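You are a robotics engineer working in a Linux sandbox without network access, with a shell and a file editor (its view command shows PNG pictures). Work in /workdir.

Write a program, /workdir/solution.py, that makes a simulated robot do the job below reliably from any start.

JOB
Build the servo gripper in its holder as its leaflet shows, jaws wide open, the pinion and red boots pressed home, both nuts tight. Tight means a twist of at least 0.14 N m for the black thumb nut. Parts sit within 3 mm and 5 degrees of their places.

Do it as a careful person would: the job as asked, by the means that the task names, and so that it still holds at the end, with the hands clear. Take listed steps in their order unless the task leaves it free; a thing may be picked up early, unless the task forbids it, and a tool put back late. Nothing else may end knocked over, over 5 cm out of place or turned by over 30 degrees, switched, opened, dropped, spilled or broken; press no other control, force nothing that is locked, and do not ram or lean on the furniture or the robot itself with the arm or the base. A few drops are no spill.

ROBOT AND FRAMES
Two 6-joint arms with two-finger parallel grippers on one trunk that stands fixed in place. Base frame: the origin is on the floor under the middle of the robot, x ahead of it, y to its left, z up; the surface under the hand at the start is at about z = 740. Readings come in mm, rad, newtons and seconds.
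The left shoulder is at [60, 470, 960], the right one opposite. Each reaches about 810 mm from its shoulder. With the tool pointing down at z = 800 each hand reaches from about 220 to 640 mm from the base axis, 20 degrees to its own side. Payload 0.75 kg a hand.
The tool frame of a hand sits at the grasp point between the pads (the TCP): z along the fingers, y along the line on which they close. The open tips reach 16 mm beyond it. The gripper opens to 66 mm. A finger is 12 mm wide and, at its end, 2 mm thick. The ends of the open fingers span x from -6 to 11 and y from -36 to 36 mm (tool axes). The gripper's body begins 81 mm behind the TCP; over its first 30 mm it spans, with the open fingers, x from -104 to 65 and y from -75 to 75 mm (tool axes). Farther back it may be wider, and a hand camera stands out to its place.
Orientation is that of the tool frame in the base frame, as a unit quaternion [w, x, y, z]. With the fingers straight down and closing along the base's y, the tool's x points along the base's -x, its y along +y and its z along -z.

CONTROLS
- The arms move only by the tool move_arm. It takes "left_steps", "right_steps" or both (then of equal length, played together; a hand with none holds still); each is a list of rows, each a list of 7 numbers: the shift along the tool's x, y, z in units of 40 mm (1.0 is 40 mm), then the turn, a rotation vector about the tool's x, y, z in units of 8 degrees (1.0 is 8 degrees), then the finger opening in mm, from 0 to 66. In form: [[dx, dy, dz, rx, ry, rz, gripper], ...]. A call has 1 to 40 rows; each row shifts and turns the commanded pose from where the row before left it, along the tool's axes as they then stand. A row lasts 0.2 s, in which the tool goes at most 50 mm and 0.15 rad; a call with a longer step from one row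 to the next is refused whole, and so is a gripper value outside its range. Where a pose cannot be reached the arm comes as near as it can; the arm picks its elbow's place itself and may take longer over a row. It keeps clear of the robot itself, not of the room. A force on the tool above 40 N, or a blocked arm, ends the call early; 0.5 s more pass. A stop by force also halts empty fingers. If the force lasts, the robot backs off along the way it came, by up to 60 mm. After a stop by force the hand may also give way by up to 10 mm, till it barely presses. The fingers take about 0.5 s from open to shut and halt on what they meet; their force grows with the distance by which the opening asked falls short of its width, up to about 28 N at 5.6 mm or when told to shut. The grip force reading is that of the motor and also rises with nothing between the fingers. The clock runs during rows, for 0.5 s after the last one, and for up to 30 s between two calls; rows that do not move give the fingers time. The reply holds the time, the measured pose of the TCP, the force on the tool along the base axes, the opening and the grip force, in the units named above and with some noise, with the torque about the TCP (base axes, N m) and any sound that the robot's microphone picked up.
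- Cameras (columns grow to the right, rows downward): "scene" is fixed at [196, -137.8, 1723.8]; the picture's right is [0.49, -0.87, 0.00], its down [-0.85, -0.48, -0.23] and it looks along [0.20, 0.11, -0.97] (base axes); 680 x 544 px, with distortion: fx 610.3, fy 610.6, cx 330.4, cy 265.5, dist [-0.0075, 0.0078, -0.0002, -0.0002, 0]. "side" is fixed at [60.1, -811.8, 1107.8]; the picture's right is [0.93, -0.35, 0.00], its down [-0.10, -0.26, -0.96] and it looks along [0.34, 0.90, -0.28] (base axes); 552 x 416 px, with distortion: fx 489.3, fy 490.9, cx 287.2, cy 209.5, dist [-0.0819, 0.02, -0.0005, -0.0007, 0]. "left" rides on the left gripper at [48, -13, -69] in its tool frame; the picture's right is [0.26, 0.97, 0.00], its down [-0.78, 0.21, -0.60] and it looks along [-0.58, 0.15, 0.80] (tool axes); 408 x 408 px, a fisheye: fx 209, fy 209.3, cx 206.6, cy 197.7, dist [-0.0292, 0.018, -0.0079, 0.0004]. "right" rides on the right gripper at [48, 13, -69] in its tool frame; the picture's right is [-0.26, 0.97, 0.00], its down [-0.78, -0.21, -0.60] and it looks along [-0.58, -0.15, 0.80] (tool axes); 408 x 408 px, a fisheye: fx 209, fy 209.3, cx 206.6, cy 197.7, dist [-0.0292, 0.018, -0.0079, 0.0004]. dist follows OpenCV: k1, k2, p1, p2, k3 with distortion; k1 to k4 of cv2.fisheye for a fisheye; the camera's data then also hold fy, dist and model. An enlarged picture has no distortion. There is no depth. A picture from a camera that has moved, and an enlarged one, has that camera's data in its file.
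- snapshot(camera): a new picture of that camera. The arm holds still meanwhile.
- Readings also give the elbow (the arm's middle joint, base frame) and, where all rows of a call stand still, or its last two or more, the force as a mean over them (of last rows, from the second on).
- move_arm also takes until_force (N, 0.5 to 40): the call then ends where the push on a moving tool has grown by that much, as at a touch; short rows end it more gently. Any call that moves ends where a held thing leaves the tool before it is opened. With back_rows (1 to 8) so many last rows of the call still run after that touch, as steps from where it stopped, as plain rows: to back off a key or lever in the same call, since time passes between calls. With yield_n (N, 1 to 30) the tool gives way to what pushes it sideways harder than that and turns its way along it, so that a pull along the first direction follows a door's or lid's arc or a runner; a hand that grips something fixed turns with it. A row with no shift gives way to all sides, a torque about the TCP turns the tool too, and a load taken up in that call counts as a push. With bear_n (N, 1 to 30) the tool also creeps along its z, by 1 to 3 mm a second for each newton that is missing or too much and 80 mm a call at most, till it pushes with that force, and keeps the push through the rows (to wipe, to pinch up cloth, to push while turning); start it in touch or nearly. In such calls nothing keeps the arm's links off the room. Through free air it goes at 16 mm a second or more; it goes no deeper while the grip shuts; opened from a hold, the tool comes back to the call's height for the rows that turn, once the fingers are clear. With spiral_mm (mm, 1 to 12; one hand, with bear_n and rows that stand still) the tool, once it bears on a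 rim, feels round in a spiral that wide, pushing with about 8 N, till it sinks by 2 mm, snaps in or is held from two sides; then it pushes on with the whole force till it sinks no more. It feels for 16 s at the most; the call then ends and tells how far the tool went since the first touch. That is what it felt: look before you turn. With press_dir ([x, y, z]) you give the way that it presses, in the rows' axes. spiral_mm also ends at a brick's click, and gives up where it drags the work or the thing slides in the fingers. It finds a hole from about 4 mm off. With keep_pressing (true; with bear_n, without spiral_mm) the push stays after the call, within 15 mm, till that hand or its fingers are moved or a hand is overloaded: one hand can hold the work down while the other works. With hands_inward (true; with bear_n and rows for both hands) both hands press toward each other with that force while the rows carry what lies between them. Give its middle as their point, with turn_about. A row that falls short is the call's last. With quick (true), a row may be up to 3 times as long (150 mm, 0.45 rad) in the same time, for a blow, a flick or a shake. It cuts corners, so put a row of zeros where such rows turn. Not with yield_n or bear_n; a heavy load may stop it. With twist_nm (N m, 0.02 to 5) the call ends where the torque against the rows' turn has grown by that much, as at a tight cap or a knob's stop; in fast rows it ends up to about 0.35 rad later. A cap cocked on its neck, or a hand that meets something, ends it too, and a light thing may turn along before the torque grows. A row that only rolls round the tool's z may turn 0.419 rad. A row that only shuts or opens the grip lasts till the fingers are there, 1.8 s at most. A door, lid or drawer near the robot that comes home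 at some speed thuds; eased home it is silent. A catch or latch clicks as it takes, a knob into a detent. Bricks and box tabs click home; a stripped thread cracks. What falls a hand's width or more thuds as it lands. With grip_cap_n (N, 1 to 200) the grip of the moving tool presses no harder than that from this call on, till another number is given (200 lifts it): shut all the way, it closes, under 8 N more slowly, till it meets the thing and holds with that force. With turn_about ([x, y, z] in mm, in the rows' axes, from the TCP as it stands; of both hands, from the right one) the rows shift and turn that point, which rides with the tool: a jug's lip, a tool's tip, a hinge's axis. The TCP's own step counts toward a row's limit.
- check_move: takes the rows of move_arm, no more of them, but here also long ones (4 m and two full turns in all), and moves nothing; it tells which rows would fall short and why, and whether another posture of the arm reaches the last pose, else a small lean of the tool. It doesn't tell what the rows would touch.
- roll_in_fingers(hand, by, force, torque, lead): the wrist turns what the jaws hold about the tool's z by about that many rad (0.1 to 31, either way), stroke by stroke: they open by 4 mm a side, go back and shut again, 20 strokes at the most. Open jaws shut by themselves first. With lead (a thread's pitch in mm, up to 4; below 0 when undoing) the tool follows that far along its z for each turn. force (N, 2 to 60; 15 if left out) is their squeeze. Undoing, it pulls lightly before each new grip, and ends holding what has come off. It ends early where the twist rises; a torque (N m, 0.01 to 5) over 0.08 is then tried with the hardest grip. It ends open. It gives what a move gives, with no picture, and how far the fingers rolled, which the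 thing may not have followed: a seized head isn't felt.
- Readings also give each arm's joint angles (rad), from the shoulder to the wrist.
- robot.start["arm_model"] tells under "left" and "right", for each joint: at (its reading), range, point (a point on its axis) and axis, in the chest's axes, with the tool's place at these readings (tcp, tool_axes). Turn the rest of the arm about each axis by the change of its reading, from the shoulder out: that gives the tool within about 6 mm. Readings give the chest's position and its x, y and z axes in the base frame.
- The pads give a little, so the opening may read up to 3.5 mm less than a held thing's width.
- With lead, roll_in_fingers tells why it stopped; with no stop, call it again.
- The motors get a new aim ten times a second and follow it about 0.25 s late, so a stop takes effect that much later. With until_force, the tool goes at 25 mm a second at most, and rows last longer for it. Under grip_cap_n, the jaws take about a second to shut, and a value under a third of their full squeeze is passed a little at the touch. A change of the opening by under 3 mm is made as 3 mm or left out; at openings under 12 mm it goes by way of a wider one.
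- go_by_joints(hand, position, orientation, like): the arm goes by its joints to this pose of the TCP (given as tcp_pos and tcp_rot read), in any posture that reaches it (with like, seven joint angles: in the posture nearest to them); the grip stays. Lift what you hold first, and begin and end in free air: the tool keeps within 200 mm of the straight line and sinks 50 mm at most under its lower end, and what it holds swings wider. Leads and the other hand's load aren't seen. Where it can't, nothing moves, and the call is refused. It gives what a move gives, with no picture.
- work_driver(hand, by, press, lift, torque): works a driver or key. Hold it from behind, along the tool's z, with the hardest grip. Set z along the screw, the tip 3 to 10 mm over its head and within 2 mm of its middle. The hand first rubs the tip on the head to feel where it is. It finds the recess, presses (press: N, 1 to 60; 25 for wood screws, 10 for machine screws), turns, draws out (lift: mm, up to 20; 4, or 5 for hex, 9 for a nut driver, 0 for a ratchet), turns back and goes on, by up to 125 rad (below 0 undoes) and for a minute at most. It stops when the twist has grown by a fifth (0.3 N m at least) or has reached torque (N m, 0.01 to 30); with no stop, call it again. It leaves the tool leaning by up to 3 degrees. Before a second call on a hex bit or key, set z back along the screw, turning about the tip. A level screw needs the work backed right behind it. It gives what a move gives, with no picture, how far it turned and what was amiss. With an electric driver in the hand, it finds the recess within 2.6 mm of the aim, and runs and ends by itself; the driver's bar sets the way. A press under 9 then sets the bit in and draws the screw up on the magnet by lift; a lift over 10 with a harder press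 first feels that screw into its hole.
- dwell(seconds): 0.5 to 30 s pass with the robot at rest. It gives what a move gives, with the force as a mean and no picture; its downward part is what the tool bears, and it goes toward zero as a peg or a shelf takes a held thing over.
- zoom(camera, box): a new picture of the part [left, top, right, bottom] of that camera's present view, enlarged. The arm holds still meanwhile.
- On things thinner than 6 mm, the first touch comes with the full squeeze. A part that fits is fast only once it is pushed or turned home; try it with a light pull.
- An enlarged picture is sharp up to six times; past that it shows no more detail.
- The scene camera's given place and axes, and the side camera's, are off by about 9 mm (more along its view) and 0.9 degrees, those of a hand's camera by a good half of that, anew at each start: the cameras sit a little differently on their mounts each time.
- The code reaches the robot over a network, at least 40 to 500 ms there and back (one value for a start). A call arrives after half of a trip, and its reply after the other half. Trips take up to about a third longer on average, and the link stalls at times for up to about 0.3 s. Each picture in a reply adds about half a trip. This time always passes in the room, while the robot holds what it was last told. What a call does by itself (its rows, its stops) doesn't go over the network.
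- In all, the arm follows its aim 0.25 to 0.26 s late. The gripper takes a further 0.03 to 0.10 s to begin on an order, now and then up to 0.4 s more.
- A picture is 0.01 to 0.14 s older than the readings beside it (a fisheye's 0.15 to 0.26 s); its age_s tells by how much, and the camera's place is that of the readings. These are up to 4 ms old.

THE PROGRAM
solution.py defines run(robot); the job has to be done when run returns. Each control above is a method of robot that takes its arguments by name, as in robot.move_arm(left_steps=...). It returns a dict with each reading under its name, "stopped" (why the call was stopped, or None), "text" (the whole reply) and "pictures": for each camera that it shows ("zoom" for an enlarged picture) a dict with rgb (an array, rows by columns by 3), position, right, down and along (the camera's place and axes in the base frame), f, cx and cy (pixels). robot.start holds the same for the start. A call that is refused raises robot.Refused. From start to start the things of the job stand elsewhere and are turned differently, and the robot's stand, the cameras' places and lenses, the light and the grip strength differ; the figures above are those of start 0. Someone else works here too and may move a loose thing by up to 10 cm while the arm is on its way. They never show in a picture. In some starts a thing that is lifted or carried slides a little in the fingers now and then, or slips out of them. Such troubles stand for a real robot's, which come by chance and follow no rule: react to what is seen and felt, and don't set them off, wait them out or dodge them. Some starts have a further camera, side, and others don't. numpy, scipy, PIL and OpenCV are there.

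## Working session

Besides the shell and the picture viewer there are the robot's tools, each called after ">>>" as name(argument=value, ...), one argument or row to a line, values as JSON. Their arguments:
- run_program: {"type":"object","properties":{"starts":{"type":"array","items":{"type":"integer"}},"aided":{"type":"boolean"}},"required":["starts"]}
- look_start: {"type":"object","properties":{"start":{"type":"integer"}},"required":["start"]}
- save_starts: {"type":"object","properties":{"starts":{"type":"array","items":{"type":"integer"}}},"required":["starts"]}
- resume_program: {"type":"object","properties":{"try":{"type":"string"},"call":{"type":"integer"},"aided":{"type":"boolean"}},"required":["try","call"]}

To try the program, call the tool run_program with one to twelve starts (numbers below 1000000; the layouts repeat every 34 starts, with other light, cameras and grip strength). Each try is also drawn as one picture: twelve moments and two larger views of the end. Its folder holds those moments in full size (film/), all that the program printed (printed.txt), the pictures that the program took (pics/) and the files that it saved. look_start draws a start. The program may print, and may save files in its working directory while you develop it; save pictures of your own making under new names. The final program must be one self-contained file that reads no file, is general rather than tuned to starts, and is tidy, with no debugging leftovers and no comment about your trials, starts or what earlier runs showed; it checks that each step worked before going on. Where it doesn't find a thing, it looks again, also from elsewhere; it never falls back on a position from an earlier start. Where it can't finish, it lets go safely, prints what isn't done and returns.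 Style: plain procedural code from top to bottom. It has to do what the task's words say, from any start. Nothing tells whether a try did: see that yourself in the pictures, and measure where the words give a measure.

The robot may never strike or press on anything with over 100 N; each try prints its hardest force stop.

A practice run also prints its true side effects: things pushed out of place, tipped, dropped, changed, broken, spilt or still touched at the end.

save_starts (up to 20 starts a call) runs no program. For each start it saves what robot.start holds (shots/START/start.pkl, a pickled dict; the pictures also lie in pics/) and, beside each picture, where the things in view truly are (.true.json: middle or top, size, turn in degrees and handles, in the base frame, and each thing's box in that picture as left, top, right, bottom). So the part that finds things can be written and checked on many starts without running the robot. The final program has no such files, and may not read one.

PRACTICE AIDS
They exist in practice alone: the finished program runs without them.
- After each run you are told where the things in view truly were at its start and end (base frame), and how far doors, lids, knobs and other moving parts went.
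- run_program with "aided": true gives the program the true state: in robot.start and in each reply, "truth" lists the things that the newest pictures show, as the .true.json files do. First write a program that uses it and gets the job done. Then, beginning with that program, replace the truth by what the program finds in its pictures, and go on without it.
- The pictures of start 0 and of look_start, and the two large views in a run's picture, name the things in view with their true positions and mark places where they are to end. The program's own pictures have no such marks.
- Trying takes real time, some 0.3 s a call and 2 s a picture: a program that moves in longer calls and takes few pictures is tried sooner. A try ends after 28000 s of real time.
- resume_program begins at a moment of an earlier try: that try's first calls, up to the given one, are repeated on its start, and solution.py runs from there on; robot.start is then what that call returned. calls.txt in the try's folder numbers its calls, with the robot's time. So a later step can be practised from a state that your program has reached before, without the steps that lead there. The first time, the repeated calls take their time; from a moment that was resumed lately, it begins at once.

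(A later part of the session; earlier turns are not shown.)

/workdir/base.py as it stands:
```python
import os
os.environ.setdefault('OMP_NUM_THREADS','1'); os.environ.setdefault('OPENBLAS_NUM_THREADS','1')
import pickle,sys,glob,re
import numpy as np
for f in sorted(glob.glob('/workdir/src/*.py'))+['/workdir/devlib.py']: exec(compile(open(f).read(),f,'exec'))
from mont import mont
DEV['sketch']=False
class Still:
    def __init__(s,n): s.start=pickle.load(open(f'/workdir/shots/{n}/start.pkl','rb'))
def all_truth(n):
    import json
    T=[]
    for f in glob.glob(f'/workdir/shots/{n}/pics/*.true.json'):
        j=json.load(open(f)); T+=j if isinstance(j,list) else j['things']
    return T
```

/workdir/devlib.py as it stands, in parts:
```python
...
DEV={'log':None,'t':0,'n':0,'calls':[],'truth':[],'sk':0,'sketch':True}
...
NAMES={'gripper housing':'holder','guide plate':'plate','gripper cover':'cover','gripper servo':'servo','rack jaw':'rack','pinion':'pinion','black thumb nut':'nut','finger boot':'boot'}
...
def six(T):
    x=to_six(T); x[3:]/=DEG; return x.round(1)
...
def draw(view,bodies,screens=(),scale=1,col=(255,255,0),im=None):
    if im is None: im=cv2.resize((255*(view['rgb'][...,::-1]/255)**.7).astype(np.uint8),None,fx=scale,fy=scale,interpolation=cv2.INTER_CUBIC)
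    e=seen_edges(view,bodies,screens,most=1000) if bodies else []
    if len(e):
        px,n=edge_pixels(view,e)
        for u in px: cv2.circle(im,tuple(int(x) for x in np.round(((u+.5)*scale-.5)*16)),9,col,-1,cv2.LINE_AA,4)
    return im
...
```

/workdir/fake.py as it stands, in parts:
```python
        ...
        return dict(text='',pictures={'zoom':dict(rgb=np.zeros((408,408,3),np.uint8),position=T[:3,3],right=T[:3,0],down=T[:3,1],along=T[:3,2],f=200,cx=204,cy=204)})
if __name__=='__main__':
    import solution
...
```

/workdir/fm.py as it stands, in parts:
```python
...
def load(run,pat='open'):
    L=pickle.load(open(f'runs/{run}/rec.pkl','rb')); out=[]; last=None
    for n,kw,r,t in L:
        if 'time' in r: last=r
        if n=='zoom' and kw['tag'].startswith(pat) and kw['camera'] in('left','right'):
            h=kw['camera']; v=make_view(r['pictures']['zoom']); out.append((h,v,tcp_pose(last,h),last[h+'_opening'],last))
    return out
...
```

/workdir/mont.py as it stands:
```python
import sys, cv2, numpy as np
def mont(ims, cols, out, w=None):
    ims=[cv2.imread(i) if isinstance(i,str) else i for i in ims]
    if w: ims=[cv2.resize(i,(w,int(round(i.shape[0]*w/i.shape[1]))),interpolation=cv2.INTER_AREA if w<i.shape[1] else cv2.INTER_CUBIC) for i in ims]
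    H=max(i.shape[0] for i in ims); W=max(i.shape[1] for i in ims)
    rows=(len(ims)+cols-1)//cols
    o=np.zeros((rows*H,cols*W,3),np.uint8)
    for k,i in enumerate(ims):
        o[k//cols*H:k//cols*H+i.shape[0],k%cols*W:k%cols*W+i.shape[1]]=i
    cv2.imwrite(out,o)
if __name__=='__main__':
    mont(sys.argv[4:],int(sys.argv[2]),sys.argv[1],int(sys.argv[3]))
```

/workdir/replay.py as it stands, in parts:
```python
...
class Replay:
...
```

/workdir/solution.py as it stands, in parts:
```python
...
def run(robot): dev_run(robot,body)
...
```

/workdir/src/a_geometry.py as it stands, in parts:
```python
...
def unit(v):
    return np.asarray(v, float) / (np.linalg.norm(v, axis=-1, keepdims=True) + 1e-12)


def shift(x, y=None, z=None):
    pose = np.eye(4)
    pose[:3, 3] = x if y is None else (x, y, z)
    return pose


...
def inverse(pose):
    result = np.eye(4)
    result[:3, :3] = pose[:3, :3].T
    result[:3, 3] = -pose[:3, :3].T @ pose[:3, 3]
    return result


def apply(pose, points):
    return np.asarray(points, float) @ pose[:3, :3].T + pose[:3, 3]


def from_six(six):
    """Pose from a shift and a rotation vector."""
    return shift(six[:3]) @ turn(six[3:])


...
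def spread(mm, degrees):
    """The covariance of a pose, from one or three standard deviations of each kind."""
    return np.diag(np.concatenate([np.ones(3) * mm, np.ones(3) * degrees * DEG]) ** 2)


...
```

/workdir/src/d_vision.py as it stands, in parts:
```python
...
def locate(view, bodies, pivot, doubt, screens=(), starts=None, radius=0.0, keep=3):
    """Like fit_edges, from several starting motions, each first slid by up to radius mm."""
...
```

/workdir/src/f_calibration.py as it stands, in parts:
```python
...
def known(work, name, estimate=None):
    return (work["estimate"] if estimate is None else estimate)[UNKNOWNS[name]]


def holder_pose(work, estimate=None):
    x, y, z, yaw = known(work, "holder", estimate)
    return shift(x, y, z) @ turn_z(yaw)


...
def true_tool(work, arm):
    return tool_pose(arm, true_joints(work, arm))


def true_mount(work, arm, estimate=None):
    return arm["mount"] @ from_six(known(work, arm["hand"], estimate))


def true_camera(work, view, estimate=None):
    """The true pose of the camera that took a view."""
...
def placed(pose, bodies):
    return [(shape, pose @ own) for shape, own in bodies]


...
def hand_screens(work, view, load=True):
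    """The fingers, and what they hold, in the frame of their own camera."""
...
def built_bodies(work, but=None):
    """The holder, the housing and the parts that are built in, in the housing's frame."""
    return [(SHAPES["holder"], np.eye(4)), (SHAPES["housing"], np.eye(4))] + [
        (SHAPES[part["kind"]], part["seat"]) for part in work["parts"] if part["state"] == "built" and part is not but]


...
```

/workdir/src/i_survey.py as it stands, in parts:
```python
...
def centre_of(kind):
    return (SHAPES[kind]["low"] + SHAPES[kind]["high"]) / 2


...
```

```bash
cd /workdir; cat replay.py; ls runs/026_start0/pics | head -12; ls runs/026_start0/pics | wc -l; ls runs/026_start0/pics | grep zoom | tail -4; du -sh runs; df -h /workdir | tail -1; ls -la --time-style=full-iso src runs/026_start0/log.txt | cut -c24-
```

```text
# feeds a recorded try's replies and pictures back to the code, to work on the estimator offline
from base import *
import base,json
from PIL import Image
class Replay:
    class Refused(Exception): pass
    def __init__(s,run):
        s.calls=pickle.load(open(f'/workdir/runs/{run}/rec.pkl','rb')); s.dir=f'/workdir/runs/{run}/pics'
        s.zooms=sorted(glob.glob(s.dir+'/*_zoom.png')); s.i=0; s.z=0
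        s.start=s.calls[0][2]
        for k,p in s.start['pictures'].items(): p['rgb']=np.array(Image.open(f'{s.dir}/000_{k}.png').convert('RGB'))
    def __getattr__(s,name):
        def call(**kw):
            s.i+=1; n,k,r=s.calls[s.i]
            assert n==name,(s.i,n,name)
            if n=='zoom': r['pictures']['zoom']['rgb']=np.array(Image.open(s.zooms[s.z]).convert('RGB')); s.z+=1
            return r
        return call
000_left.json
000_left.png
000_right.json
000_right.png
000_scene.json
000_scene.png
000_side.json
000_side.png
004_zoom.json
004_zoom.png
005_zoom.json
005_zoom.png
202
365_zoom.json
365_zoom.png
366_zoom.json
366_zoom.png
1.5G	runs
/dev/vda        252G  3.0G   79G   4% /
t 21224 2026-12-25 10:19:00.397020951 +0000 runs/026_start0/log.txt



t  4096 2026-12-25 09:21:57.062261438 +0000 .
t  4096 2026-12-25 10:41:26.514431486 +0000 ..
t  2424 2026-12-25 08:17:20.952597882 +0000 a_geometry.py
t  4341 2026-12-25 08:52:08.942535848 +0000 b_shapes.py
t  5730 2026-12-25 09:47:06.636151080 +0000 c_models.py
t 10456 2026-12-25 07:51:38.921910984 +0000 d_vision.py
t  2510 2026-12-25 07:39:49.154159060 +0000 e_arm.py
t 11011 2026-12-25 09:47:06.635784870 +0000 f_calibration.py
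t 13105 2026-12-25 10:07:36.015388344 +0000 g_motion.py
t  9040 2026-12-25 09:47:06.636540170 +0000 h_planning.py
t 12622 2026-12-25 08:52:08.942738648 +0000 i_survey.py
t  8201 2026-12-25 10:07:36.015821984 +0000 j_handling.py
t  9414 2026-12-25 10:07:36.015681474 +0000 k_steps.py
t  4955 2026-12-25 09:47:51.468838608 +0000 l_nuts.py
```

```bash
cd /workdir; cat > t26.py <<'E'
# replay a run up to a call, then poke
from replay import *
import base,solution,sys
class Stop(Exception): pass
def replay_to(run,n,hook=None):
    R=Replay(run); W={}
    os.makedirs('/tmp/rp',exist_ok=True); os.chdir('/tmp/rp')
    base.sketch=lambda *a,**k:None
    sw=base.start_work
    def s(robot): W['w']=sw(robot); return W['w']
    base.start_work=s
    tv=base.take_view
    def t(work,*a,**k):
        v=tv(work,*a,**k)
        if hook: hook(work,v,DEV['n'])
        if DEV['n']>=n: W['v']=v; raise Stop
        return v
    base.take_view=t
    try: solution.run(R)
    except Stop: pass
    base.take_view=tv; base.start_work=sw
    return W['w'],W['v']
if __name__=='__main__':
    import copy
    keep={}
    def hook(w,v,n):
        if n>=135: keep[n]=(copy.deepcopy({k:x for k,x in w.items() if k!='robot'}),dict(v),list(DEV['truth']))
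    replay_to('026_start0',192,hook)
    pickle.dump(keep,open('/tmp/keep.pkl','wb'))
E
time python3 t26.py; tail -12 /tmp/rp/log.txt | cut -c1-150
```

```text
 ~~~~~~~~^^^^^^^^^^^^^^^^^^^^^^^^^^^^^^^^^^^^^^^^^^^^^^^^^^^^^^^^
 File "/workdir/src/k_steps.py", line 97, in lower_in
 look_at_housing(work, arm["hand"])
 ~~~~~~~~~~~~~~~^^^^^^^^^^^^^^^^^^^
 File "/workdir/src/f_calibration.py", line 213, in look_at_housing
 view = take_view(work, camera, corners, 25 if unsure else 6)
 File "/workdir/t26.py", line 16, in t
 if DEV['n']>=n: W['v']=v; raise Stop
 ^^^^^^^^^^
Stop

192 300 END cpu 28
real	0m30.124s
user	0m27.848s
sys	0m0.833s
```

```bash
cd /workdir; cat > t27.py <<'E'
from base import *
keep=pickle.load(open('/tmp/keep.pkl','rb'))
import base
ims=[]
for n in (135,136,141):
    w,v,T=keep[n]; part=[p for p in w['parts'] if p['kind']=='pinion'][0]
    cam=true_camera(w,v); pose=keep[141][0]['parts'][2]['pose']
    piv=inverse(cam)@shift(apply(pose,[0,0,12]))
    fit=locate(v,[(SHAPES['pinion'],inverse(cam)@pose)],piv,spread(6,[.3,.3,5]),hand_screens(w,v),radius=3)
    print(n,'dist',np.linalg.norm(piv[:3,3]).round(1),fit['found'],six(from_six(fit['six'])),(apply(cam@fit['motion']@inverse(cam)@pose,[0,0,12.5])).round(1),[t['centre'] for t in T if t['name']=='pinion'][:1],known(w,'holder'))
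for n in (147,150,165,175,191):
    w,v,T=keep[n]; arm=w['arms']['right']; w2=keep[n+1][0]
    cam=true_camera(w2,v); tool=inverse(true_mount(w2,arm))
    pose=cam@tool@w2['arms']['right']['in hand']
    print(n,apply(pose,[0,0,12.5]).round(1),[t['centre'] for t in T if t['name']=='pinion'][:1],known(w2,'holder'),[t['centre'] for t in T if t['name']=='gripper housing'][:1], cam[:3,3].round(1))
    im=draw(v,placed(inverse(cam)@holder_pose(w2),built_bodies(w2)),[(SHAPES['pinion'],inverse(cam)@pose)],2)
    ims.append(im)
for n in (151,176):
    w,v,T=keep[n]; w2=keep[min(k for k in keep if k>n)][0]; cam=true_camera(w,v)
    ims.append(draw(v,placed(inverse(cam)@holder_pose(w),built_bodies(w)),[],2))
mont([ims[1],ims[2],ims[3],ims[6]],2,'v/a.png',780)
E
python3 t27.py
```

```text
135 dist 139.4 0.6088305530402649 [-1.1  0.3  1.9  0.1  0.3 -0. ] [ 391.6 -152.4  754.7] [[393.0, -153.0, 752.0]] [485.45 -55.27 740.75  -1.58]
136 dist 138.6 0.5902541972840388 [-0.5  0.2  1.4  0.   0.3  0.1] [ 392.2 -152.5  754.1] [[393.0, -153.0, 752.0]] [485.55 -55.23 740.38  -1.58]
141 dist 112.0 0.5713388176434971 [-0.2  0.3  0.6  0.1  0.2 -0. ] [ 392.5 -152.4  753.3] [[393.0, -153.0, 752.0]] [485.39 -55.34 740.26  -1.58]
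147 [484.1 -53.7 823.2] [[485.0, -54.0, 822.0]] [485.35 -55.32 740.15  -1.58] [[485.0, -55.0, 778.0]] [414.6 -55.2 906.6]
150 [483.7 -57.1 810.8] [[485.0, -57.0, 809.0]] [485.74 -55.22 740.3   -1.58] [[485.0, -55.0, 778.0]] [414.7 -56.6 894.7]
165 [487.  -54.5 806.4] [[488.0, -54.0, 806.0]] [485.79 -55.22 740.34  -1.58] [[485.0, -55.0, 778.0]] [418.7 -54.8 890.1]
175 [483.9 -55.1 810.2] [[485.0, -55.0, 810.0]] [485.56 -55.43 740.3   -1.57] [[485.0, -55.0, 778.0]] [407.  -58.7 885.6]
191 [487.1 -55.7 809.1] [[488.0, -56.0, 808.0]] [485.58 -55.58 740.28  -1.57] [[485.0, -55.0, 778.0]] [409.9 -57.5 883.6]
```

View /workdir/v/a.png

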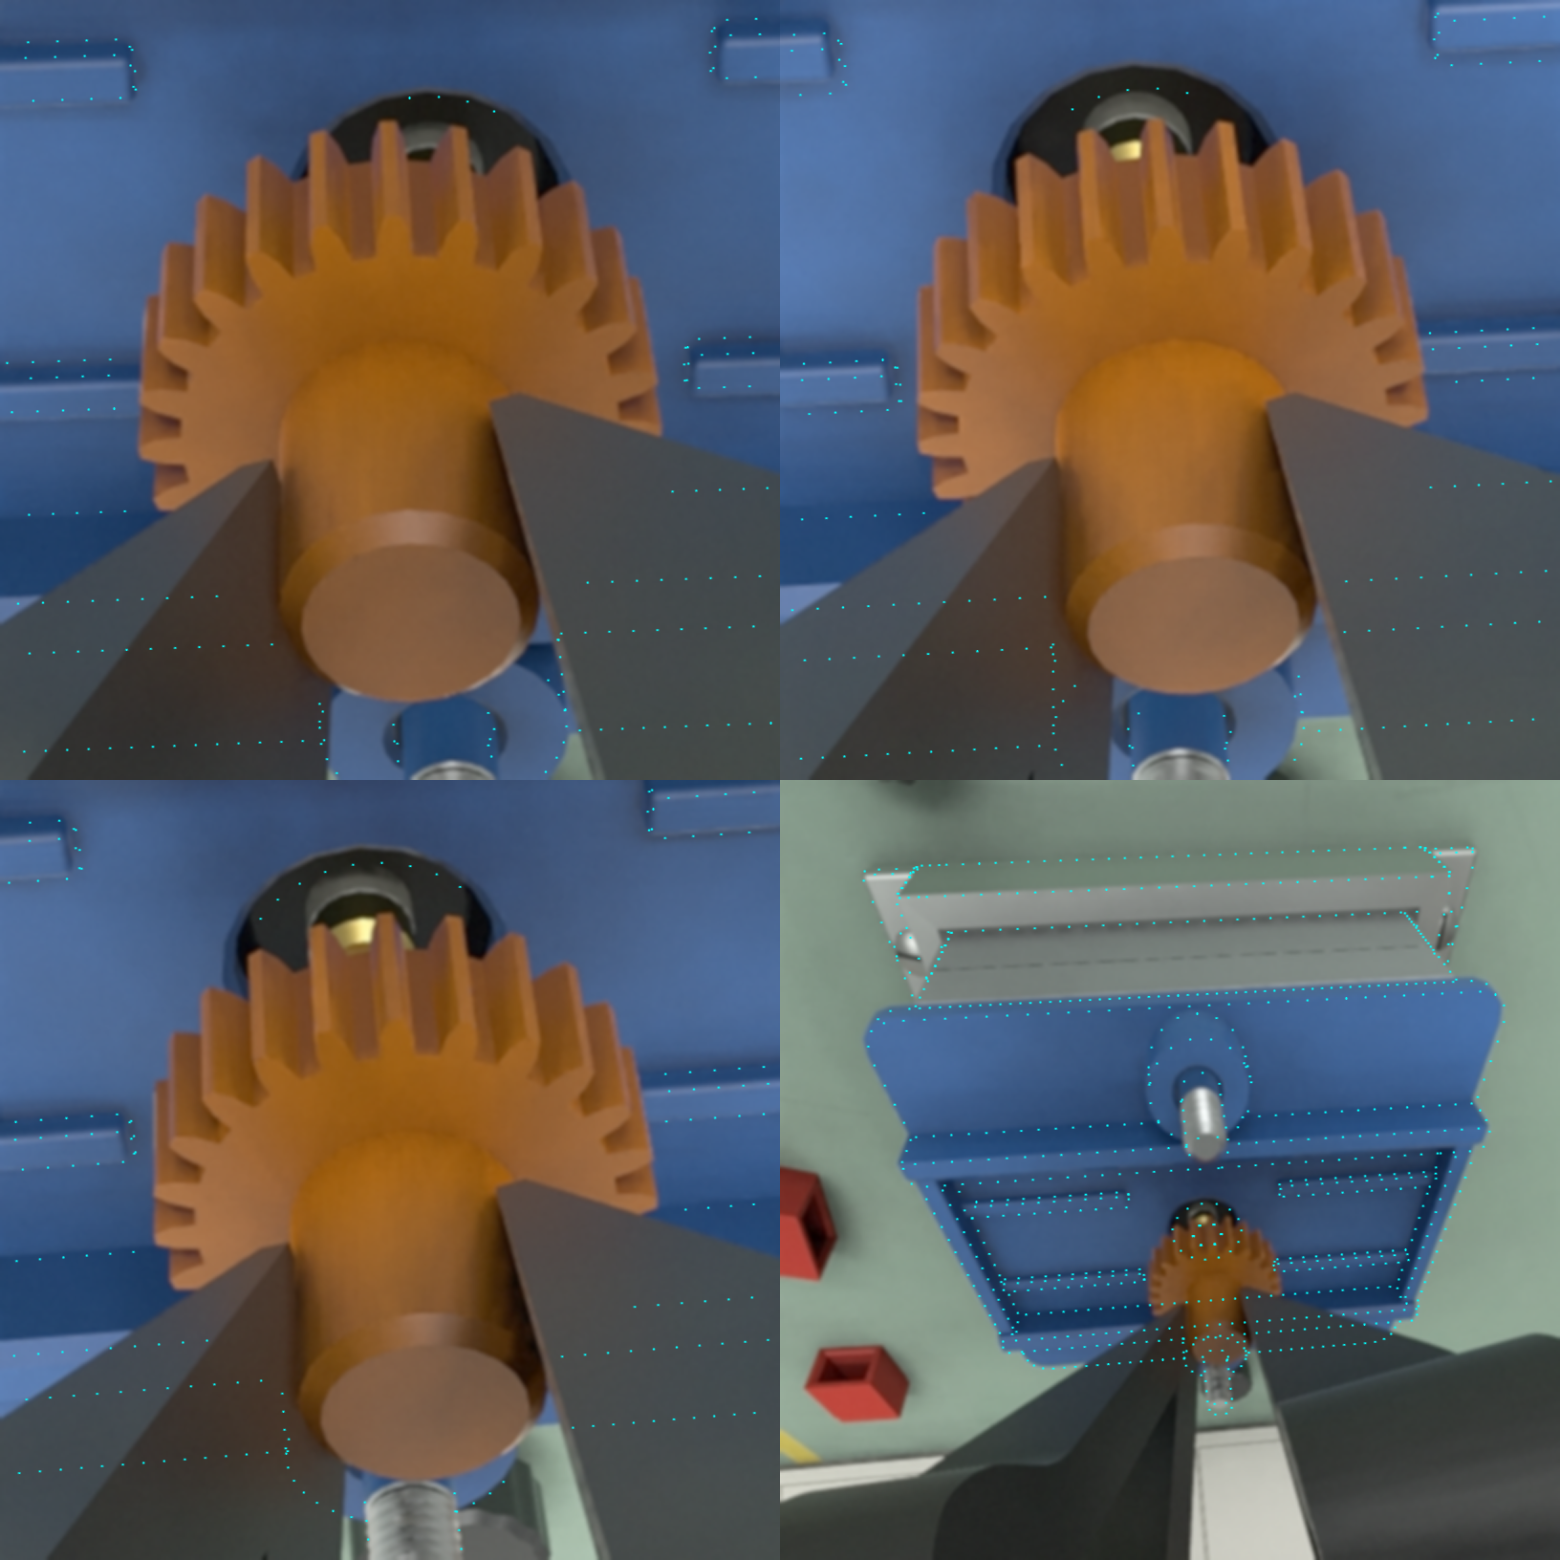

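```bash
cd /workdir; cat > t28.py <<'E'
from t26 import *
import copy
run=sys.argv[1]; keep={}; last={}
lh=base.look_at_housing; li=base.look_in_hand
def hook(w,v,n): last[n]=v
def look(work,camera):
    fit=lh(work,camera); n=DEV['n']
    if camera in HANDS and work['arms'][camera]['holds'] and n-1 in last:
        keep[n]=(copy.deepcopy({k:x for k,x in work.items() if k!='robot'}),{k:x for k,x in last[n-1].items() if isinstance(k,str)},{k:x for k,x in last[n].items() if isinstance(k,str)},list(DEV['truth']),camera)
    for k in [k for k in last if k<n-2]: del last[k]
    return fit
base.look_at_housing=look
try: replay_to(run,int(sys.argv[2]),hook)
except Exception as e: print('ended',DEV['n'],repr(e)[:100])
pickle.dump(keep,open(f'/tmp/keep_{run}.pkl','wb'))
E
(python3 t28.py 026_start0 330 & python3 t28.py 026_start14 900; wait; python3 t28.py 026_start1 600 & python3 t28.py 026_start3 600; wait) 2>&1 | tail
cat > t29.py <<'E'
from base import *
for run in sys.argv[1:]:
    keep=pickle.load(open(f'/tmp/keep_{run}.pkl','rb')); R={}
    for n,(w,v1,v2,T,cam) in keep.items():
        arm=w['arms'][cam]; k=arm['holds']['kind']
        pose=true_tool(w,arm)@arm['in hand']; c=apply(pose,centre_of(k))-holder_pose(w)[:3,3]
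        t=[np.array(t['centre']) for t in T if NAMES.get(t['name'])==k]; h=[t['centre'] for t in T if t['name']=='gripper housing']
        if not t or not h: continue
        e=min([c-(x-[*h[0][:2],740]) for x in t],key=np.linalg.norm)
        eye=true_camera(w,v1)[:3,3]; ray=unit(apply(pose,centre_of(k))-eye)
        R.setdefault(k,[]).append([*e,e@ray,*ray])
    for k,e in R.items(): print(run,k,len(e),np.mean(e,0).round(2),np.std(e,0)[:3].round(2))
E
python3 t29.py 026_start0 026_start14 026_start1 026_start3
```

```text
ended 326 KeyError('v')
ended 872 KeyError('v')
ended 361 KeyError('v')
ended 228 KeyError('v')
026_start0 servo 3 [ 0.99 -0.25 -1.15  1.49  0.8  -0.12 -0.58] [0.29 0.43 0.05]
026_start0 plate 3 [ 0.36 -0.39  0.37 -0.24 -0.1  -0.35 -0.93] [0.32 0.29 0.25]
026_start0 pinion 12 [-1.84  0.19  0.13 -1.47  0.74  0.02 -0.67] [0.32 0.58 0.38]
026_start14 servo 3 [-0.6  -0.19 -1.68  1.79 -0.36 -0.12 -0.92] [0.23 0.33 0.16]
026_start14 plate 3 [-0.88 -0.35  0.13 -0.07 -0.15  0.29 -0.94] [0.66 0.52 0.17]
026_start14 pinion 9 [-0.69 -2.11 -0.42 -1.82  0.57  0.74 -0.34] [0.41 0.39 0.33]
026_start14 rack 9 [ 0.31  0.01 -0.82  0.72 -0.18  0.34 -0.92] [0.56 0.43 0.41]
026_start14 cover 3 [ 0.33 -0.37 -0.4   0.42 -0.07 -0.14 -0.99] [0.31 0.26 0.38]
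026_start14 nut 6 [-0.84  0.22 -0.93  0.61  0.35  0.01 -0.86] [0.26 0.59 0.42]
026_start1 servo 3 [ 0.94  0.49 -0.98  1.29  0.73 -0.11 -0.68] [0.05 0.18 0.14]
026_start1 plate 3 [-0.35 -0.15  0.18 -0.12 -0.14 -0.05 -0.99] [0.71 0.29 0.63]
026_start1 pinion 4 [-1.64 -0.64  0.03 -1.36  0.63  0.46 -0.62] [0.44 0.22 0.35]
026_start3 servo 3 [ 1.09  0.27 -1.    1.51  0.7   0.17 -0.69] [0.43 0.24 0.08]
```

```bash
cd /workdir; python3 - <<'E'
import pickle,glob
C=pickle.load(open('/workdir/runs/026_start14/rec.pkl','rb'))
last=None
for i,(n,kw,r) in enumerate(C):
    T=r.get('truth',[]); R=sorted((t['centre'][1],t['centre'][0],t['yaw'],t['tilt']) for t in T if t['name']=='rack jaw' and t['centre'][2]>800)
    h=[t['centre'][:2] for t in T if t['name']=='gripper housing']; p=[t['yaw'] for t in T if t['name']=='pinion']
    if len(R)==2 and h:
        k=(R[1][0]-R[0][0])
        if k!=last and i>380: print(i,round(r.get('time',0)),R,h[0],p); last=k
E
grep -h "STEP\|SLIP" runs/026_start14/log.txt | cut -c1-60; for f in runs/02[3-6]*/log.txt; do grep -H -B3 "SLIPPED\|left the tool" $f | grep -v "refine" | cut -c1-170; done | head -40; ls runs/026_start14/dbg | tail -32 | tr '\n' ' '
```

```text
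381 441 [(80.0, 491.0, -89.0, 0), (108.0, 479.0, 91.0, 3)] [485.0, 95.0] [-15.0]
384 443 [(80.0, 491.0, -89.0, 0), (107.0, 480.0, 91.0, 4)] [485.0, 95.0] [-16.0]
387 444 [(80.0, 491.0, -89.0, 0), (108.0, 479.0, 91.0, 2)] [485.0, 95.0] [-16.0]
389 446 [(80.0, 491.0, -89.0, 0), (106.0, 479.0, 91.0, 2)] [485.0, 95.0] [-16.0]
390 447 [(80.0, 491.0, -89.0, 0), (107.0, 480.0, 91.0, 2)] [485.0, 95.0] [-16.0]
391 447 [(80.0, 491.0, -89.0, 0), (108.0, 478.0, 91.0, 2)] [485.0, 95.0] [-16.0]
393 449 [(80.0, 491.0, -89.0, 0), (106.0, 479.0, 91.0, 2)] [485.0, 95.0] [-16.0]
394 450 [(80.0, 491.0, -89.0, 0), (107.0, 478.0, 91.0, 2)] [485.0, 95.0] [-16.0]
404 462 [(80.0, 491.0, -89.0, 0), (110.0, 479.0, 91.0, 2)] [485.0, 95.0] [-15.0]
406 464 [(80.0, 491.0, -89.0, 0), (109.0, 478.0, 91.0, 2)] [485.0, 95.0] [-15.0]
407 465 [(80.0, 491.0, -89.0, 0), (106.0, 480.0, 91.0, 2)] [485.0, 95.0] [-15.0]
408 465 [(80.0, 491.0, -89.0, 0), (107.0, 480.0, 91.0, 2)] [485.0, 95.0] [-15.0]
409 466 [(80.0, 491.0, -89.0, 0), (109.0, 478.0, 91.0, 2)] [485.0, 95.0] [-15.0]
413 469 [(80.0, 491.0, -89.0, 0), (107.0, 478.0, 91.0, 2)] [485.0, 95.0] [-15.0]
414 470 [(80.0, 491.0, -89.0, 0), (109.0, 477.0, 91.0, 1)] [485.0, 95.0] [-15.0]
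415 471 [(80.0, 491.0, -89.0, 0), (108.0, 479.0, 92.0, 2)] [485.0, 95.0] [-15.0]
416 472 [(80.0, 491.0, -89.0, 0), (110.0, 477.0, 92.0, 1)] [485.0, 95.0] [-15.0]
417 473 [(80.0, 491.0, -89.0, 0), (109.0, 478.0, 92.0, 2)] [485.0, 95.0] [-15.0]
418 474 [(80.0, 491.0, -89.0, 0), (110.0, 478.0, 92.0, 2)] [485.0, 95.0] [-15.0]
419 480 [(80.0, 491.0, -89.0, 0), (109.0, 478.0, 92.0, 2)] [485.0, 95.0] [-16.0]
423 481 [(79.0, 492.0, -89.0, 0), (107.0, 479.0, 91.0, 3)] [485.0, 95.0] [-15.0]
425 483 [(80.0, 491.0, -89.0, 0), (109.0, 478.0, 91.0, 2)] [485.0, 95.0] [-16.0]
426 484 [(80.0, 491.0, -90.0, 0), (111.0, 478.0, 91.0, 1)] [485.0, 95.0] [-16.0]
428 486 [(80.0, 491.0, -89.0, 0), (110.0, 479.0, 91.0, 0)] [485.0, 95.0] [-15.0]
500 563 [(80.0, 493.0, -90.0, 1), (109.0, 481.0, 90.0, 1)] [486.0, 95.0] [-15.0]
506 575 [(79.0, 493.0, -90.0, 1), (109.0, 481.0, 90.0, 1)] [486.0, 94.0] [-15.0]
508 576 [(80.0, 492.0, -90.0, 0), (109.0, 480.0, 90.0, 0)] [486.0, 95.0] [-15.0]
528 614 [(80.0, 492.0, -90.0, 0), (110.0, 480.0, 89.0, 0)] [485.0, 95.0] [-15.0]
544 662 [(79.0, 492.0, -90.0, 0), (108.0, 481.0, 89.0, 0)] [486.0, 94.0] [-16.0]
552 682 [(81.0, 491.0, -90.0, 0), (109.0, 479.0, 91.0, 0)] [486.0, 95.0] [-16.0]
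563 707 [(80.0, 492.0, -90.0, 1), (109.0, 480.0, 89.0, 1)] [486.0, 94.0] [-16.0]
570 722 [(80.0, 492.0, -89.0, 1), (108.0, 481.0, 90.0, 1)] [486.0, 95.0] [-16.0]
571 727 [(80.0, 492.0, -90.0, 0), (109.0, 480.0, 89.0, 0)] [485.0, 95.0] [-16.0]
596 774 [(81.0, 492.0, -91.0, 0), (109.0, 480.0, 89.0, 0)] [485.0, 95.0] [-17.0]
597 776 [(80.0, 492.0, -90.0, 0), (109.0, 480.0, 89.0, 0)] [485.0, 95.0] [-17.0]
598 776 [(80.0, 493.0, -90.0, 1), (108.0, 481.0, 89.0, 1)] [486.0, 95.0] [-16.0]
606 790 [(80.0, 492.0, -91.0, 0), (109.0, 480.0, 89.0, 0)] [485.0, 95.0] [-17.0]
609 794 [(80.0, 493.0, -91.0, 1), (110.0, 481.0, 89.0, 1)] [485.0, 95.0] [-17.0]
632 821 [(81.0, 491.0, -91.0, 0), (110.0, 479.0, 90.0, 0)] [485.0, 95.0] [-16.0]
644 831 [(82.0, 493.0, -90.0, 0), (110.0, 480.0, 90.0, 1)] [485.0, 95.0] [-16.0]
646 837 [(81.0, 492.0, -90.0, 0), (110.0, 480.0, 90.0, 0)] [485.0, 95.0] [-15.0]
651 842 [(82.0, 493.0, -90.0, 0), (110.0, 480.0, 90.0, 0)] [486.0, 95.0] [-15.0]
652 843 [(82.0, 492.0, -90.0, 0), (111.0, 480.0, 90.0, 0)] [485.0, 95.0] [-15.0]
659 857 [(82.0, 492.0, -90.0, 0), (110.0, 480.0, 90.0, 0)] [485.0, 95.0] [-16.0]
668 874 [(82.0, 491.0, -90.0, 0), (109.0, 479.0, 90.0, 0)] [485.0, 95.0] [-16.0]
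669 880 [(81.0, 492.0, -90.0, 0), (109.0, 480.0, 90.0, 0)] [486.0, 95.0] [-16.0]
670 880 [(82.0, 492.0, -90.0, 0), (109.0, 480.0, 90.0, 0)] [485.0, 95.0] [-16.0]
671 886 [(82.0, 492.0, -90.0, 0), (108.0, 480.0, 90.0, 0)] [485.0, 95.0] [-16.0]
672 887 [(81.0, 492.0, -89.0, 0), (108.0, 480.0, 90.0, 0)] [485.0, 95.0] [-16.0]
679 902 [(82.0, 492.0, -90.0, 0), (108.0, 479.0, 91.0, 0)] [485.0, 95.0] [-15.0]
691 941 [(83.0, 491.0, -90.0, 0), (108.0, 479.0, 90.0, 0)] [485.0, 95.0] [-16.0]
721 1013 [(81.0, 493.0, -90.0, 0), (107.0, 480.0, 90.0, 0)] [486.0, 94.0] [-15.0]
722 1014 [(81.0, 492.0, -90.0, 1), (106.0, 480.0, 90.0, 1)] [486.0, 94.0] [-15.0]
724 1017 [(81.0, 492.0, -90.0, 0), (107.0, 480.0, 90.0, 0)] [485.0, 94.0] [-15.0]
730 1023 [(82.0, 492.0, -90.0, 0), (107.0, 480.0, 90.0, 0)] [485.0, 95.0] [-15.0]
752 1056 [(84.0, 492.0, -90.0, 0), (107.0, 480.0, 89.0, 0)] [485.0, 95.0] [-16.0]
90 126 STEP servo True [([485.0, 85.0, 769.0], -90.0, 0, [74
162 207 STEP plate True [([484.0, 96.0, 792.0], -90.0, 0, [7
306 359 STEP pinion True [([484.0, 94.0, 798.0], -16.0, 0, [
341 395 STEP rack True [([386.0, 210.0, 765.0], 66.0, 0, [74
433 488 STEP rack True [([479.0, 110.0, 814.0], 91.0, 0, [78
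467 526 STEP cover True [([485.0, 95.0, 802.0], 91.0, 0, [79
612 797 STEP nut True [([403.0, -60.0, 748.0], -95.0, 0, [74
756 1060 STEP nut True [([452.0, 95.0, 814.0], -55.0, 0, [80
872 1257 STEP boot False [([277.0, 84.0, 749.0], -176.0, 90,
runs/025_start3/log.txt-59 90 part servo [-0.3 0.2 0. ] -0.0 z -0.4
runs/025_start3/log.txt-60 91 gripped 39.0 40 [([373.0, 76.0, 761.0], -143.0, 0, [740.0, 783.0])]
runs/025_start3/log.txt-60 91 slip [1.5 -0.6 -0.9 -0.1 0. -0. ]
runs/025_start3/log.txt:61 93 TEXT stopped in row 5 (left hand): the held thing left the tool; the commanded pose is now the measured one
runs/025_start9/log.txt-333 472 gripped 35.1 36 [([497.0, -209.0, 744.0], -171.0, 0, [740.0, 748.0])]
runs/025_start9/log.txt-333 472 slip [-0.2 -2.4 -0. 0.8 0.4 -0.1]
runs/025_start9/log.txt-335 474 in hand found 0.84 n 129 [0.7 0.1 0.3 0.7 0. -0.9]
runs/025_start9/log.txt:336 478 TEXT stopped in row 7 (right hand): the held thing left the tool; the commanded pose is now the measured one
runs/026_start14/log.txt-750 1054 turn 13 20.5 h 0.3 [-0.4 2.4 -0.8] [0.5 0.4 -2. ] [13. -13. -5.] [0.17 0.11 0.4 ] tw 0.450 ([452.0, 95.0, 814.0], -54.0, 0, [806.0, 822.
runs/026_start14/log.txt-751 1055 turn 13 20.5 h 0.3 [0.8 6.1 -1.1] [0.7 0.5 -1.6] [14. -16. 1.] [0.16 0.16 0.31] tw 0.470 ([452.0, 96.0, 814.0], -56.0, 0, [806.0, 822.0]
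runs/026_start14/log.txt-752 1056 turn 13 20.5 h 0.3 [9. 13.4 -4. ] [0.8 0.4 1.5] [9. -14. -3.] [0.05 0.07 0.06] tw 0.355 ([453.0, 96.0, 814.0], -56.0, 0, [806.0, 822.0])
runs/026_start14/log.txt:753 1057 TEXT stopped in row 1 (left hand): the held thing left the tool; the commanded pose is now the measured one
runs/026_start3/log.txt-78 111 peck (0, 0) 3.5 [0.4 0.1 -4.3 1. 1.3 -0.1] [-5. 4. 2.]
runs/026_start3/log.txt-80 111 in hand found 0.54 n 276 [0.1 0. -0.1 0.4 -1.1 0.2]
runs/026_start3/log.txt:82 114 TEXT stopped in row 2 (left hand): the held thing left the tool; the commanded pose is now the measured one
--
runs/026_start3/log.txt-102 119  try boot 0.90 0.29 0.16 [429.9 165.6 -5.9]
runs/026_start3/log.txt-102 119  try boot 0.74 0.10 0.09 [414. 177.8 85.5]
runs/026_start3/log.txt-102 119 fixtures [(array([629., -380., 742.]), array([151., 207., 85.])), (array([535., -245., 742.]), array([118., 106., 85.])), (array([444., -1
runs/026_start3/log.txt:102 119 SLIPPED servo [([535.0, 85.0, 769.0], -90.0, 0, [748.0, 790.0])]
runs/026_start9/log.txt-77 116  try boot 0.89 0.30 0.19 [361.2 -47.4 -29.4]
runs/026_start9/log.txt-77 116  try boot 0.75 0.10 0.08 [353.3 -28.2 63.7]
runs/026_start9/log.txt-77 116 fixtures [(array([635., -403., 740.]), array([120., 78., 56.])), (array([489., -399., 740.]), array([119., 107., 85.])), (array([400., -334
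runs/026_start9/log.txt:77 116 SLIPPED servo [([515.0, -158.0, 765.0], -142.0, 14, [738.0, 793.0])]
0820_210_examine_boot_1.79.jpg 0821_211_examine_boot_1.91.jpg 0822_212_examine_boot_1.81.jpg 0824_213_refine.jpg 0825_214_refine.jpg 0830_215_refine.jpg 0836_216_refine.jpg 0837_217_examine_boot_1.78.jpg 0838_218_examine_boot_1.91.jpg 0839_219_examine_boot_1.78.jpg 0841_220_refine.jpg 0842_221_refine.jpg 0847_222_refine.jpg 0853_223_refine.jpg 0854_224_examine_boot_1.75.jpg 0855_225_examine_boot_1.91.jpg 0856_226_examine_boot_1.77.jpg 0858_227_refine.jpg 0863_228_refine.jpg 0869_229_refine.jpg 0870_230_examine_boot_1.72.jpg 0871_231_examine_boot_1.90.jpg 0872_232_examine_boot_1.74.jpg map_117.png map_51.png map_773.png map_789.png map_805.png map_822.png map_839.png map_856.png map_872.png 
```

```bash
cd /workdir; d=runs/026_start14/dbg; p=runs/026_start14/pics; python3 mont.py v/a.png 4 390 $p/824_zoom.png $p/830_zoom.png $p/858_zoom.png $p/863_zoom.png $p/820_zoom.png $p/821_zoom.png $p/822_zoom.png $d/0863*; grep -A22 "plan boot" runs/026_start14/log.txt | grep -v "TEXT\|try\|cand" | head -24 | cut -c1-170; grep -B12 -A3 "robot's body" runs/026_start1/log.txt | head -24 | cut -c1-250
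```

```text
756 1060 plan boot seat 0.2 direct inf best 7.4 right at [-3. 0. 12.] z [-0.87 -0.5 -0. ] x [-0.5 0.87 0. ] [328. -10.]
756 1060 plan boot seat 0.2 direct 3.0 best 3.0 left at [0. 0. 14.] z [0.82 0. -0.57] x [0.57 0. 0.82] None
759 1068 refine left found 0.65 n 163 surprise 7.7 [-1.7 -0.1 -2.7 0. 0.6 0.3]
759 1068 part boot [0.3 -0.8 0. ] 0.3 z -1.3
761 1071 sink 14 [0.1 -0.5 0.5] [-0.3 -0.3 0. ] [-8. 12. 4.]
762 1072 sink 5 [0.6 -0.7 0.6] [-0.4 -0.3 -0.1] [-6. 10. 4.]
763 1073 sink 0 [0.3 0.7 0.1] [0. -0.2 0.2] [-6. 8. 3.]
764 1073 refine left found 0.57 n 161 surprise 6.0 [-1. -0.3 -1.3 -0.6 -0.4 -0.1]
764 1073 part boot [0.2 -0.2 0. ] -0.1 z -0.7
765 1074 gripped 14.4 22.8 [([276.0, 81.0, 749.0], -131.0, 90, [740.0, 759.0]), ([529.0, -28.0, 749.0], 174.0, 90, [740.0, 759.0])]
766 1075 PICK FAILED boot [([276.0, 81.0, 749.0], 64.0, 90, [740.0, 759.0]), ([529.0, -28.0, 749.0], 174.0, 90, [740.0, 759.0])]
770 1084 refine scene found 0.64 n 535 surprise 3.1 [-1.1 -0.2 0.3 -0. -0. -0. ]
--
773 1084 plan boot seat 0.2 direct inf best 7.4 right at [-3. 0. 12.] z [-0.87 -0.43 0.25] x [-0.5 0.75 -0.43] [328. -10.]
773 1084 plan boot seat 0.2 direct 3.0 best 3.0 left at [0. 0. 14.] z [0.82 0. -0.57] x [0.57 0. 0.82] None
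775 1097 refine left found 0.64 n 163 surprise 6.9 [-2.2 0.5 -2.4 0.1 0.6 0.1]
775 1097 part boot [-0.1 -0.4 0. ] 0.1 z -1.2
777 1099 sink 14 [0. -0.7 -0.3] [0. -0.5 -0.3] [1. 0. 4.]
778 1100 sink 5 [0.8 -1.4 0.6] [0.2 -0.7 0. ] [-3. 6. 4.]
779 1101 sink 0 [-0.9 1.1 -1.1] [1. -0.1 -0. ] [-0. 1. 4.]
780 1101 refine left found 0.57 n 161 surprise 3.9 [-1.1 0.2 -0.9 -0.4 -0.4 0.1]
780 1101 part boot [-0.2 0.1 0. ] 0.1 z -0.5
781 1102 gripped 14.4 22.8 [([275.0, 81.0, 749.0], -123.0, 90, [740.0, 759.0]), ([529.0, -28.0, 749.0], 174.0, 90, [740.0, 759.0])]
782 1103 PICK FAILED boot [([275.0, 81.0, 749.0], 62.0, 90, [740.0, 759.0]), ([529.0, -28.0, 749.0], 174.0, 90, [740.0, 759.0])]
194 271 in hand found 0.54 n 95 [-0.1 -0. -0.3 0.1 -1.1 0.2]
194 271 after press [-0.1 -0.7 0. -1. -0.2 -1.6]
196 274 opened [-0.2 -0.3 -0.3] [5. 6. -1.]
197 275 drawn off [-0.8 -1.5 -2.9] [8. 9. -6.]
199 277 refine right found 0.58 n 669 surprise 0.7 [-0.5 0.2 0.2 -0. 0. -0. ]
200 277 built pinion found 0.64 n 126 [-1. 0.4 -0.2 0.4 0.4 -1.9]
201 277 STEP pinion True [([486.0, -5.0, 798.0], 163.0, 0, [785.0, 810.0])] [([485.0, -5.0, 778.0], -90.0, 0, [744.0, 813.0])]
201 277 CHECKPOINT done pinion cpu 31
201 277 plan rack seat 0.2 direct 1.0 best 1.0 right at [0. 0. 27.] z [-0.57 0. -0.82] x [-0.82 0. 0.57] None
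201 277 plan rack seat 0.2 direct inf best 4.0 right at [0. 0. 42.] z [-0.57 0. -0.82] x [-0.82 0. 0.57] [351. -26.]
203 286 refine right found 0.65 n 239 surprise 0.2 [-1.2 -0.2 -0.2 0.1 0.1 -0.2]
203 286 part rack [-0.9 -0.2 0. ] -0.2 z -0.1
204 288 TEXT right hand out of reach, approached as far as the arm can: row 2 (row 2: the arm would meet the robot's body; short by 5.0 mm and 0.0 rad)
205 288 TEXT right hand out of reach, approached as far as the arm can: row 1 (row 1: the arm would meet the robot's body; short by 4.0 mm and 0.0 rad)
205 288 sink 14 [-4.2 1. -24.4] [0.5 0.7 0.1] [-0. -1. 3.]
206 290 TEXT right hand out of reach, approached as far as the arm can: row 1 (row 1: the arm would meet the robot's body; short by 5.0 mm and 0.0 rad)
206 290 sink 5 [-4.2 1.1 -33.2] [0.5 0.7 0.1] [0. -1. 3.]
207 291 TEXT right hand out of reach, approached as far as the arm can: row 2 (row 2: the arm would meet the robot's body; short by 5.0 mm and 0.0 rad)
207 291 sink 0 [-4.1 1.1 -38.1] [0.4 0.7 0.1] [0. -1. 5.]
207 291 PICK FAILED rack [([572.0, 13.0, 765.0], -103.0, 0, [740.0, 790.0]), ([288.0, 150.0, 765.0], -150.0, 0, [740.0, 790.0])]
211 299 refine scene found 0.56 n 722 surprise 0.7 [-0.3 0.3 0.3 -0. -0. -0.1]
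--
223 299  try boot 0.88 0.44 0.45 [278.2 -30.9 35.2]
223 299  try boot 0.88 0.55 0.58 [261.2 -47.9 -100.8][ WARN:0@0.007] global loadsave.cpp:275 findDecoder imread_('runs/026_start14/pics/824_zoom.png'): can't open/read file: check file path/integrity
[ WARN:0@0.007] global loadsave.cpp:275 findDecoder imread_('runs/026_start14/pics/830_zoom.png'): can't open/read file: check file path/integrity
[ WARN:0@0.019] global loadsave.cpp:275 findDecoder imread_('runs/026_start14/pics/863_zoom.png'): can't open/read file: check file path/integrity
[ WARN:0@0.023] global loadsave.cpp:275 findDecoder imread_('runs/026_start14/pics/821_zoom.png'): can't open/read file: check file path/integrity
[ WARN:0@0.023] global loadsave.cpp:275 findDecoder imread_('runs/026_start14/pics/822_zoom.png'): can't open/read file: check file path/integrity
Traceback (most recent call last):
  File "/workdir/mont.py", line 12, in <module>
    mont(sys.argv[4:],int(sys.argv[2]),sys.argv[1],int(sys.argv[3]))
    ~~~~^^^^^^^^^^^^^^^^^^^^^^^^^^^^^^^^^^^^^^^^^^^^^^^^^^^^^^^^^^^^
  File "/workdir/mont.py", line 4, in mont
    if w: ims=[cv2.resize(i,(w,int(round(i.shape[0]*w/i.shape[1]))),interpolation=cv2.INTER_AREA if w<i.shape[1] else cv2.INTER_CUBIC) for i in ims]
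                                         ^^^^^^^
AttributeError: 'NoneType' object has no attribute 'shape'
```

View /workdir/v/a.png

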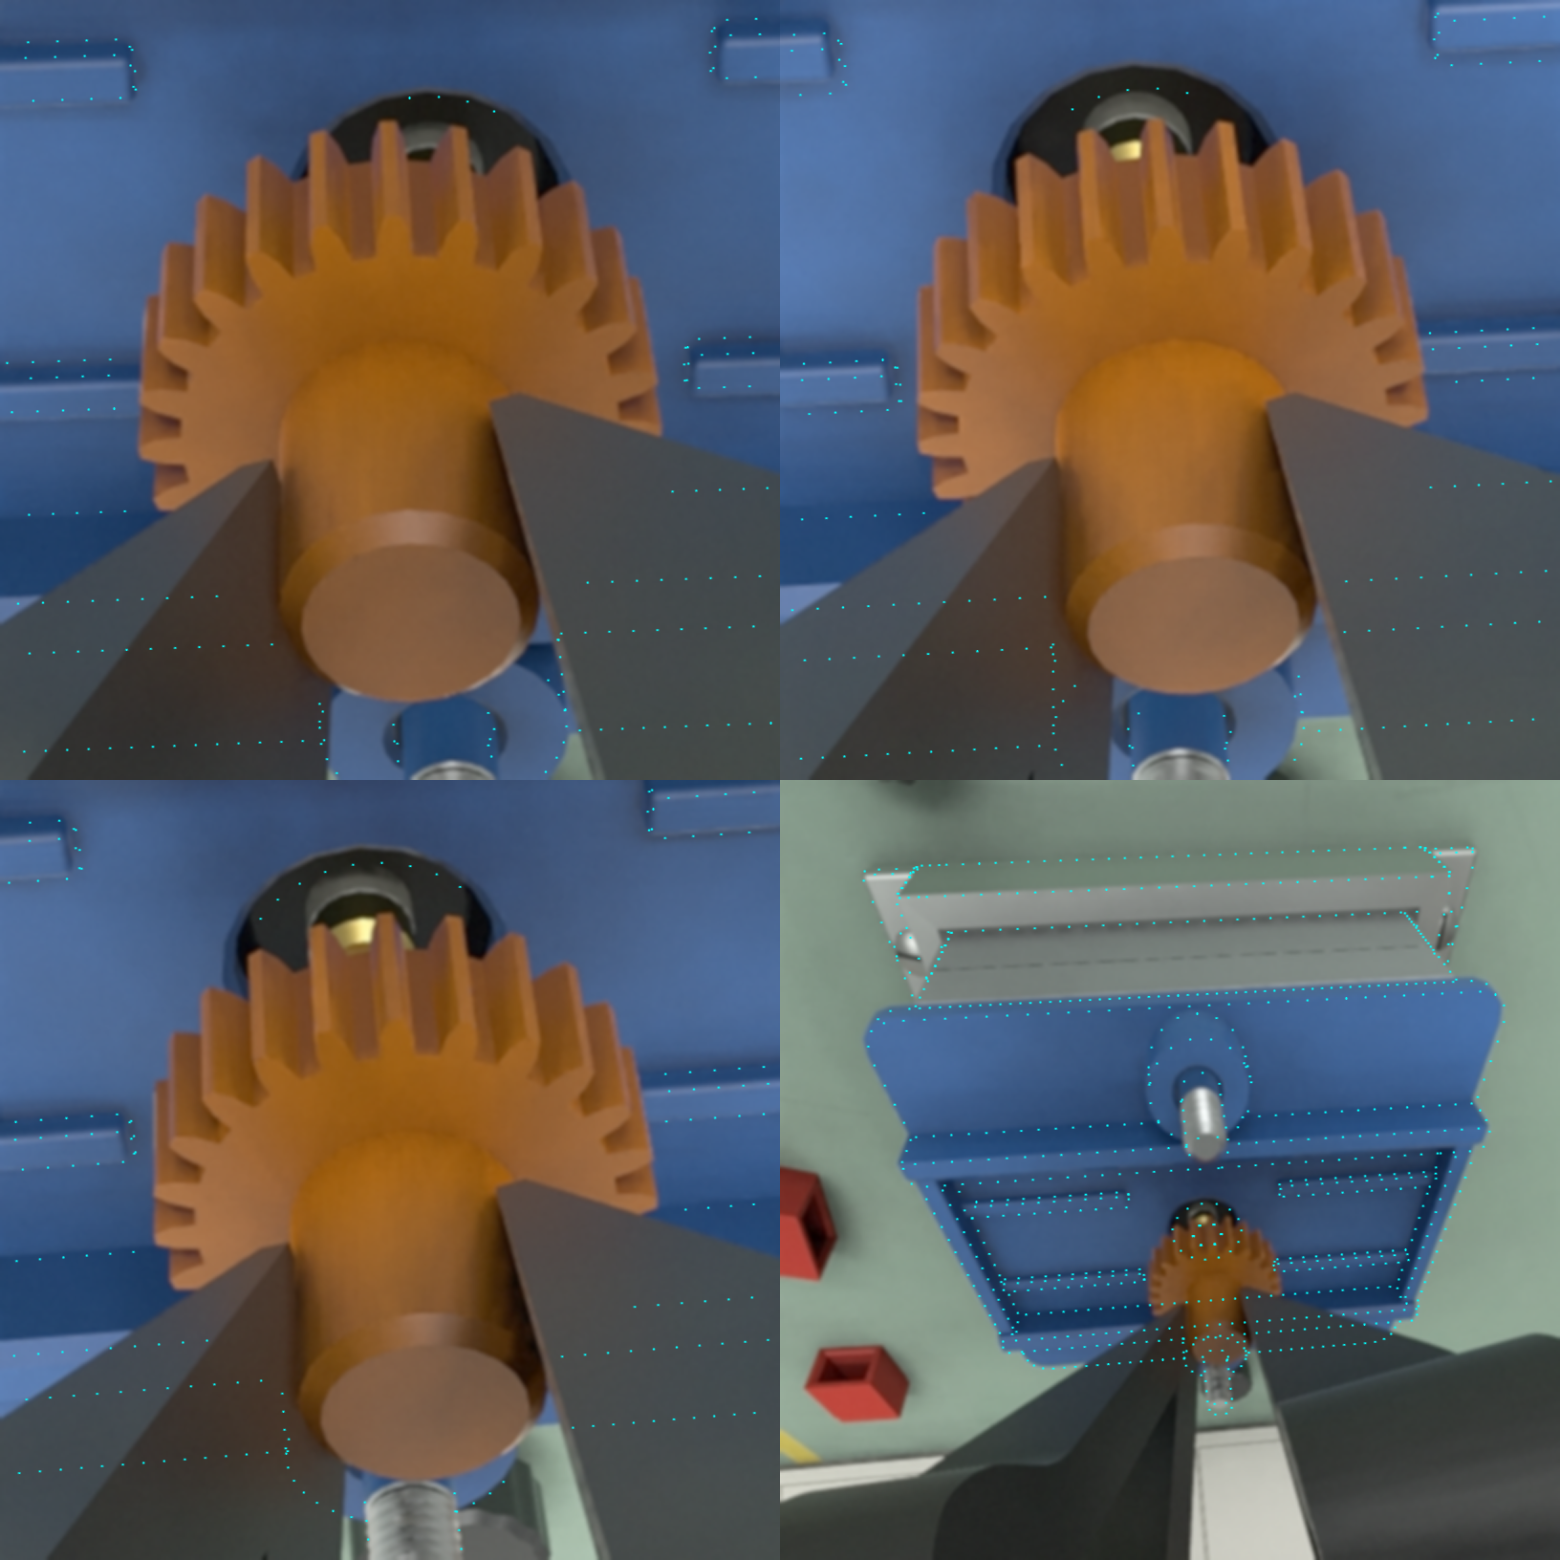

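```bash
cd /workdir; d=runs/026_start14/dbg; p=runs/026_start14/pics; ls $p/*zoom.png | tail -14 | tr '\n' ' '; python3 mont.py v/a.png 4 330 $(ls $p/*zoom.png | tail -8 | grep -v xx | head -8) && echo ok
```

```text
runs/026_start14/pics/900_zoom.png runs/026_start14/pics/905_zoom.png runs/026_start14/pics/910_zoom.png runs/026_start14/pics/911_zoom.png runs/026_start14/pics/912_zoom.png runs/026_start14/pics/913_zoom.png runs/026_start14/pics/914_zoom.png runs/026_start14/pics/917_zoom.png runs/026_start14/pics/922_zoom.png runs/026_start14/pics/927_zoom.png runs/026_start14/pics/928_zoom.png runs/026_start14/pics/929_zoom.png runs/026_start14/pics/930_zoom.png runs/026_start14/pics/931_zoom.png ok
```

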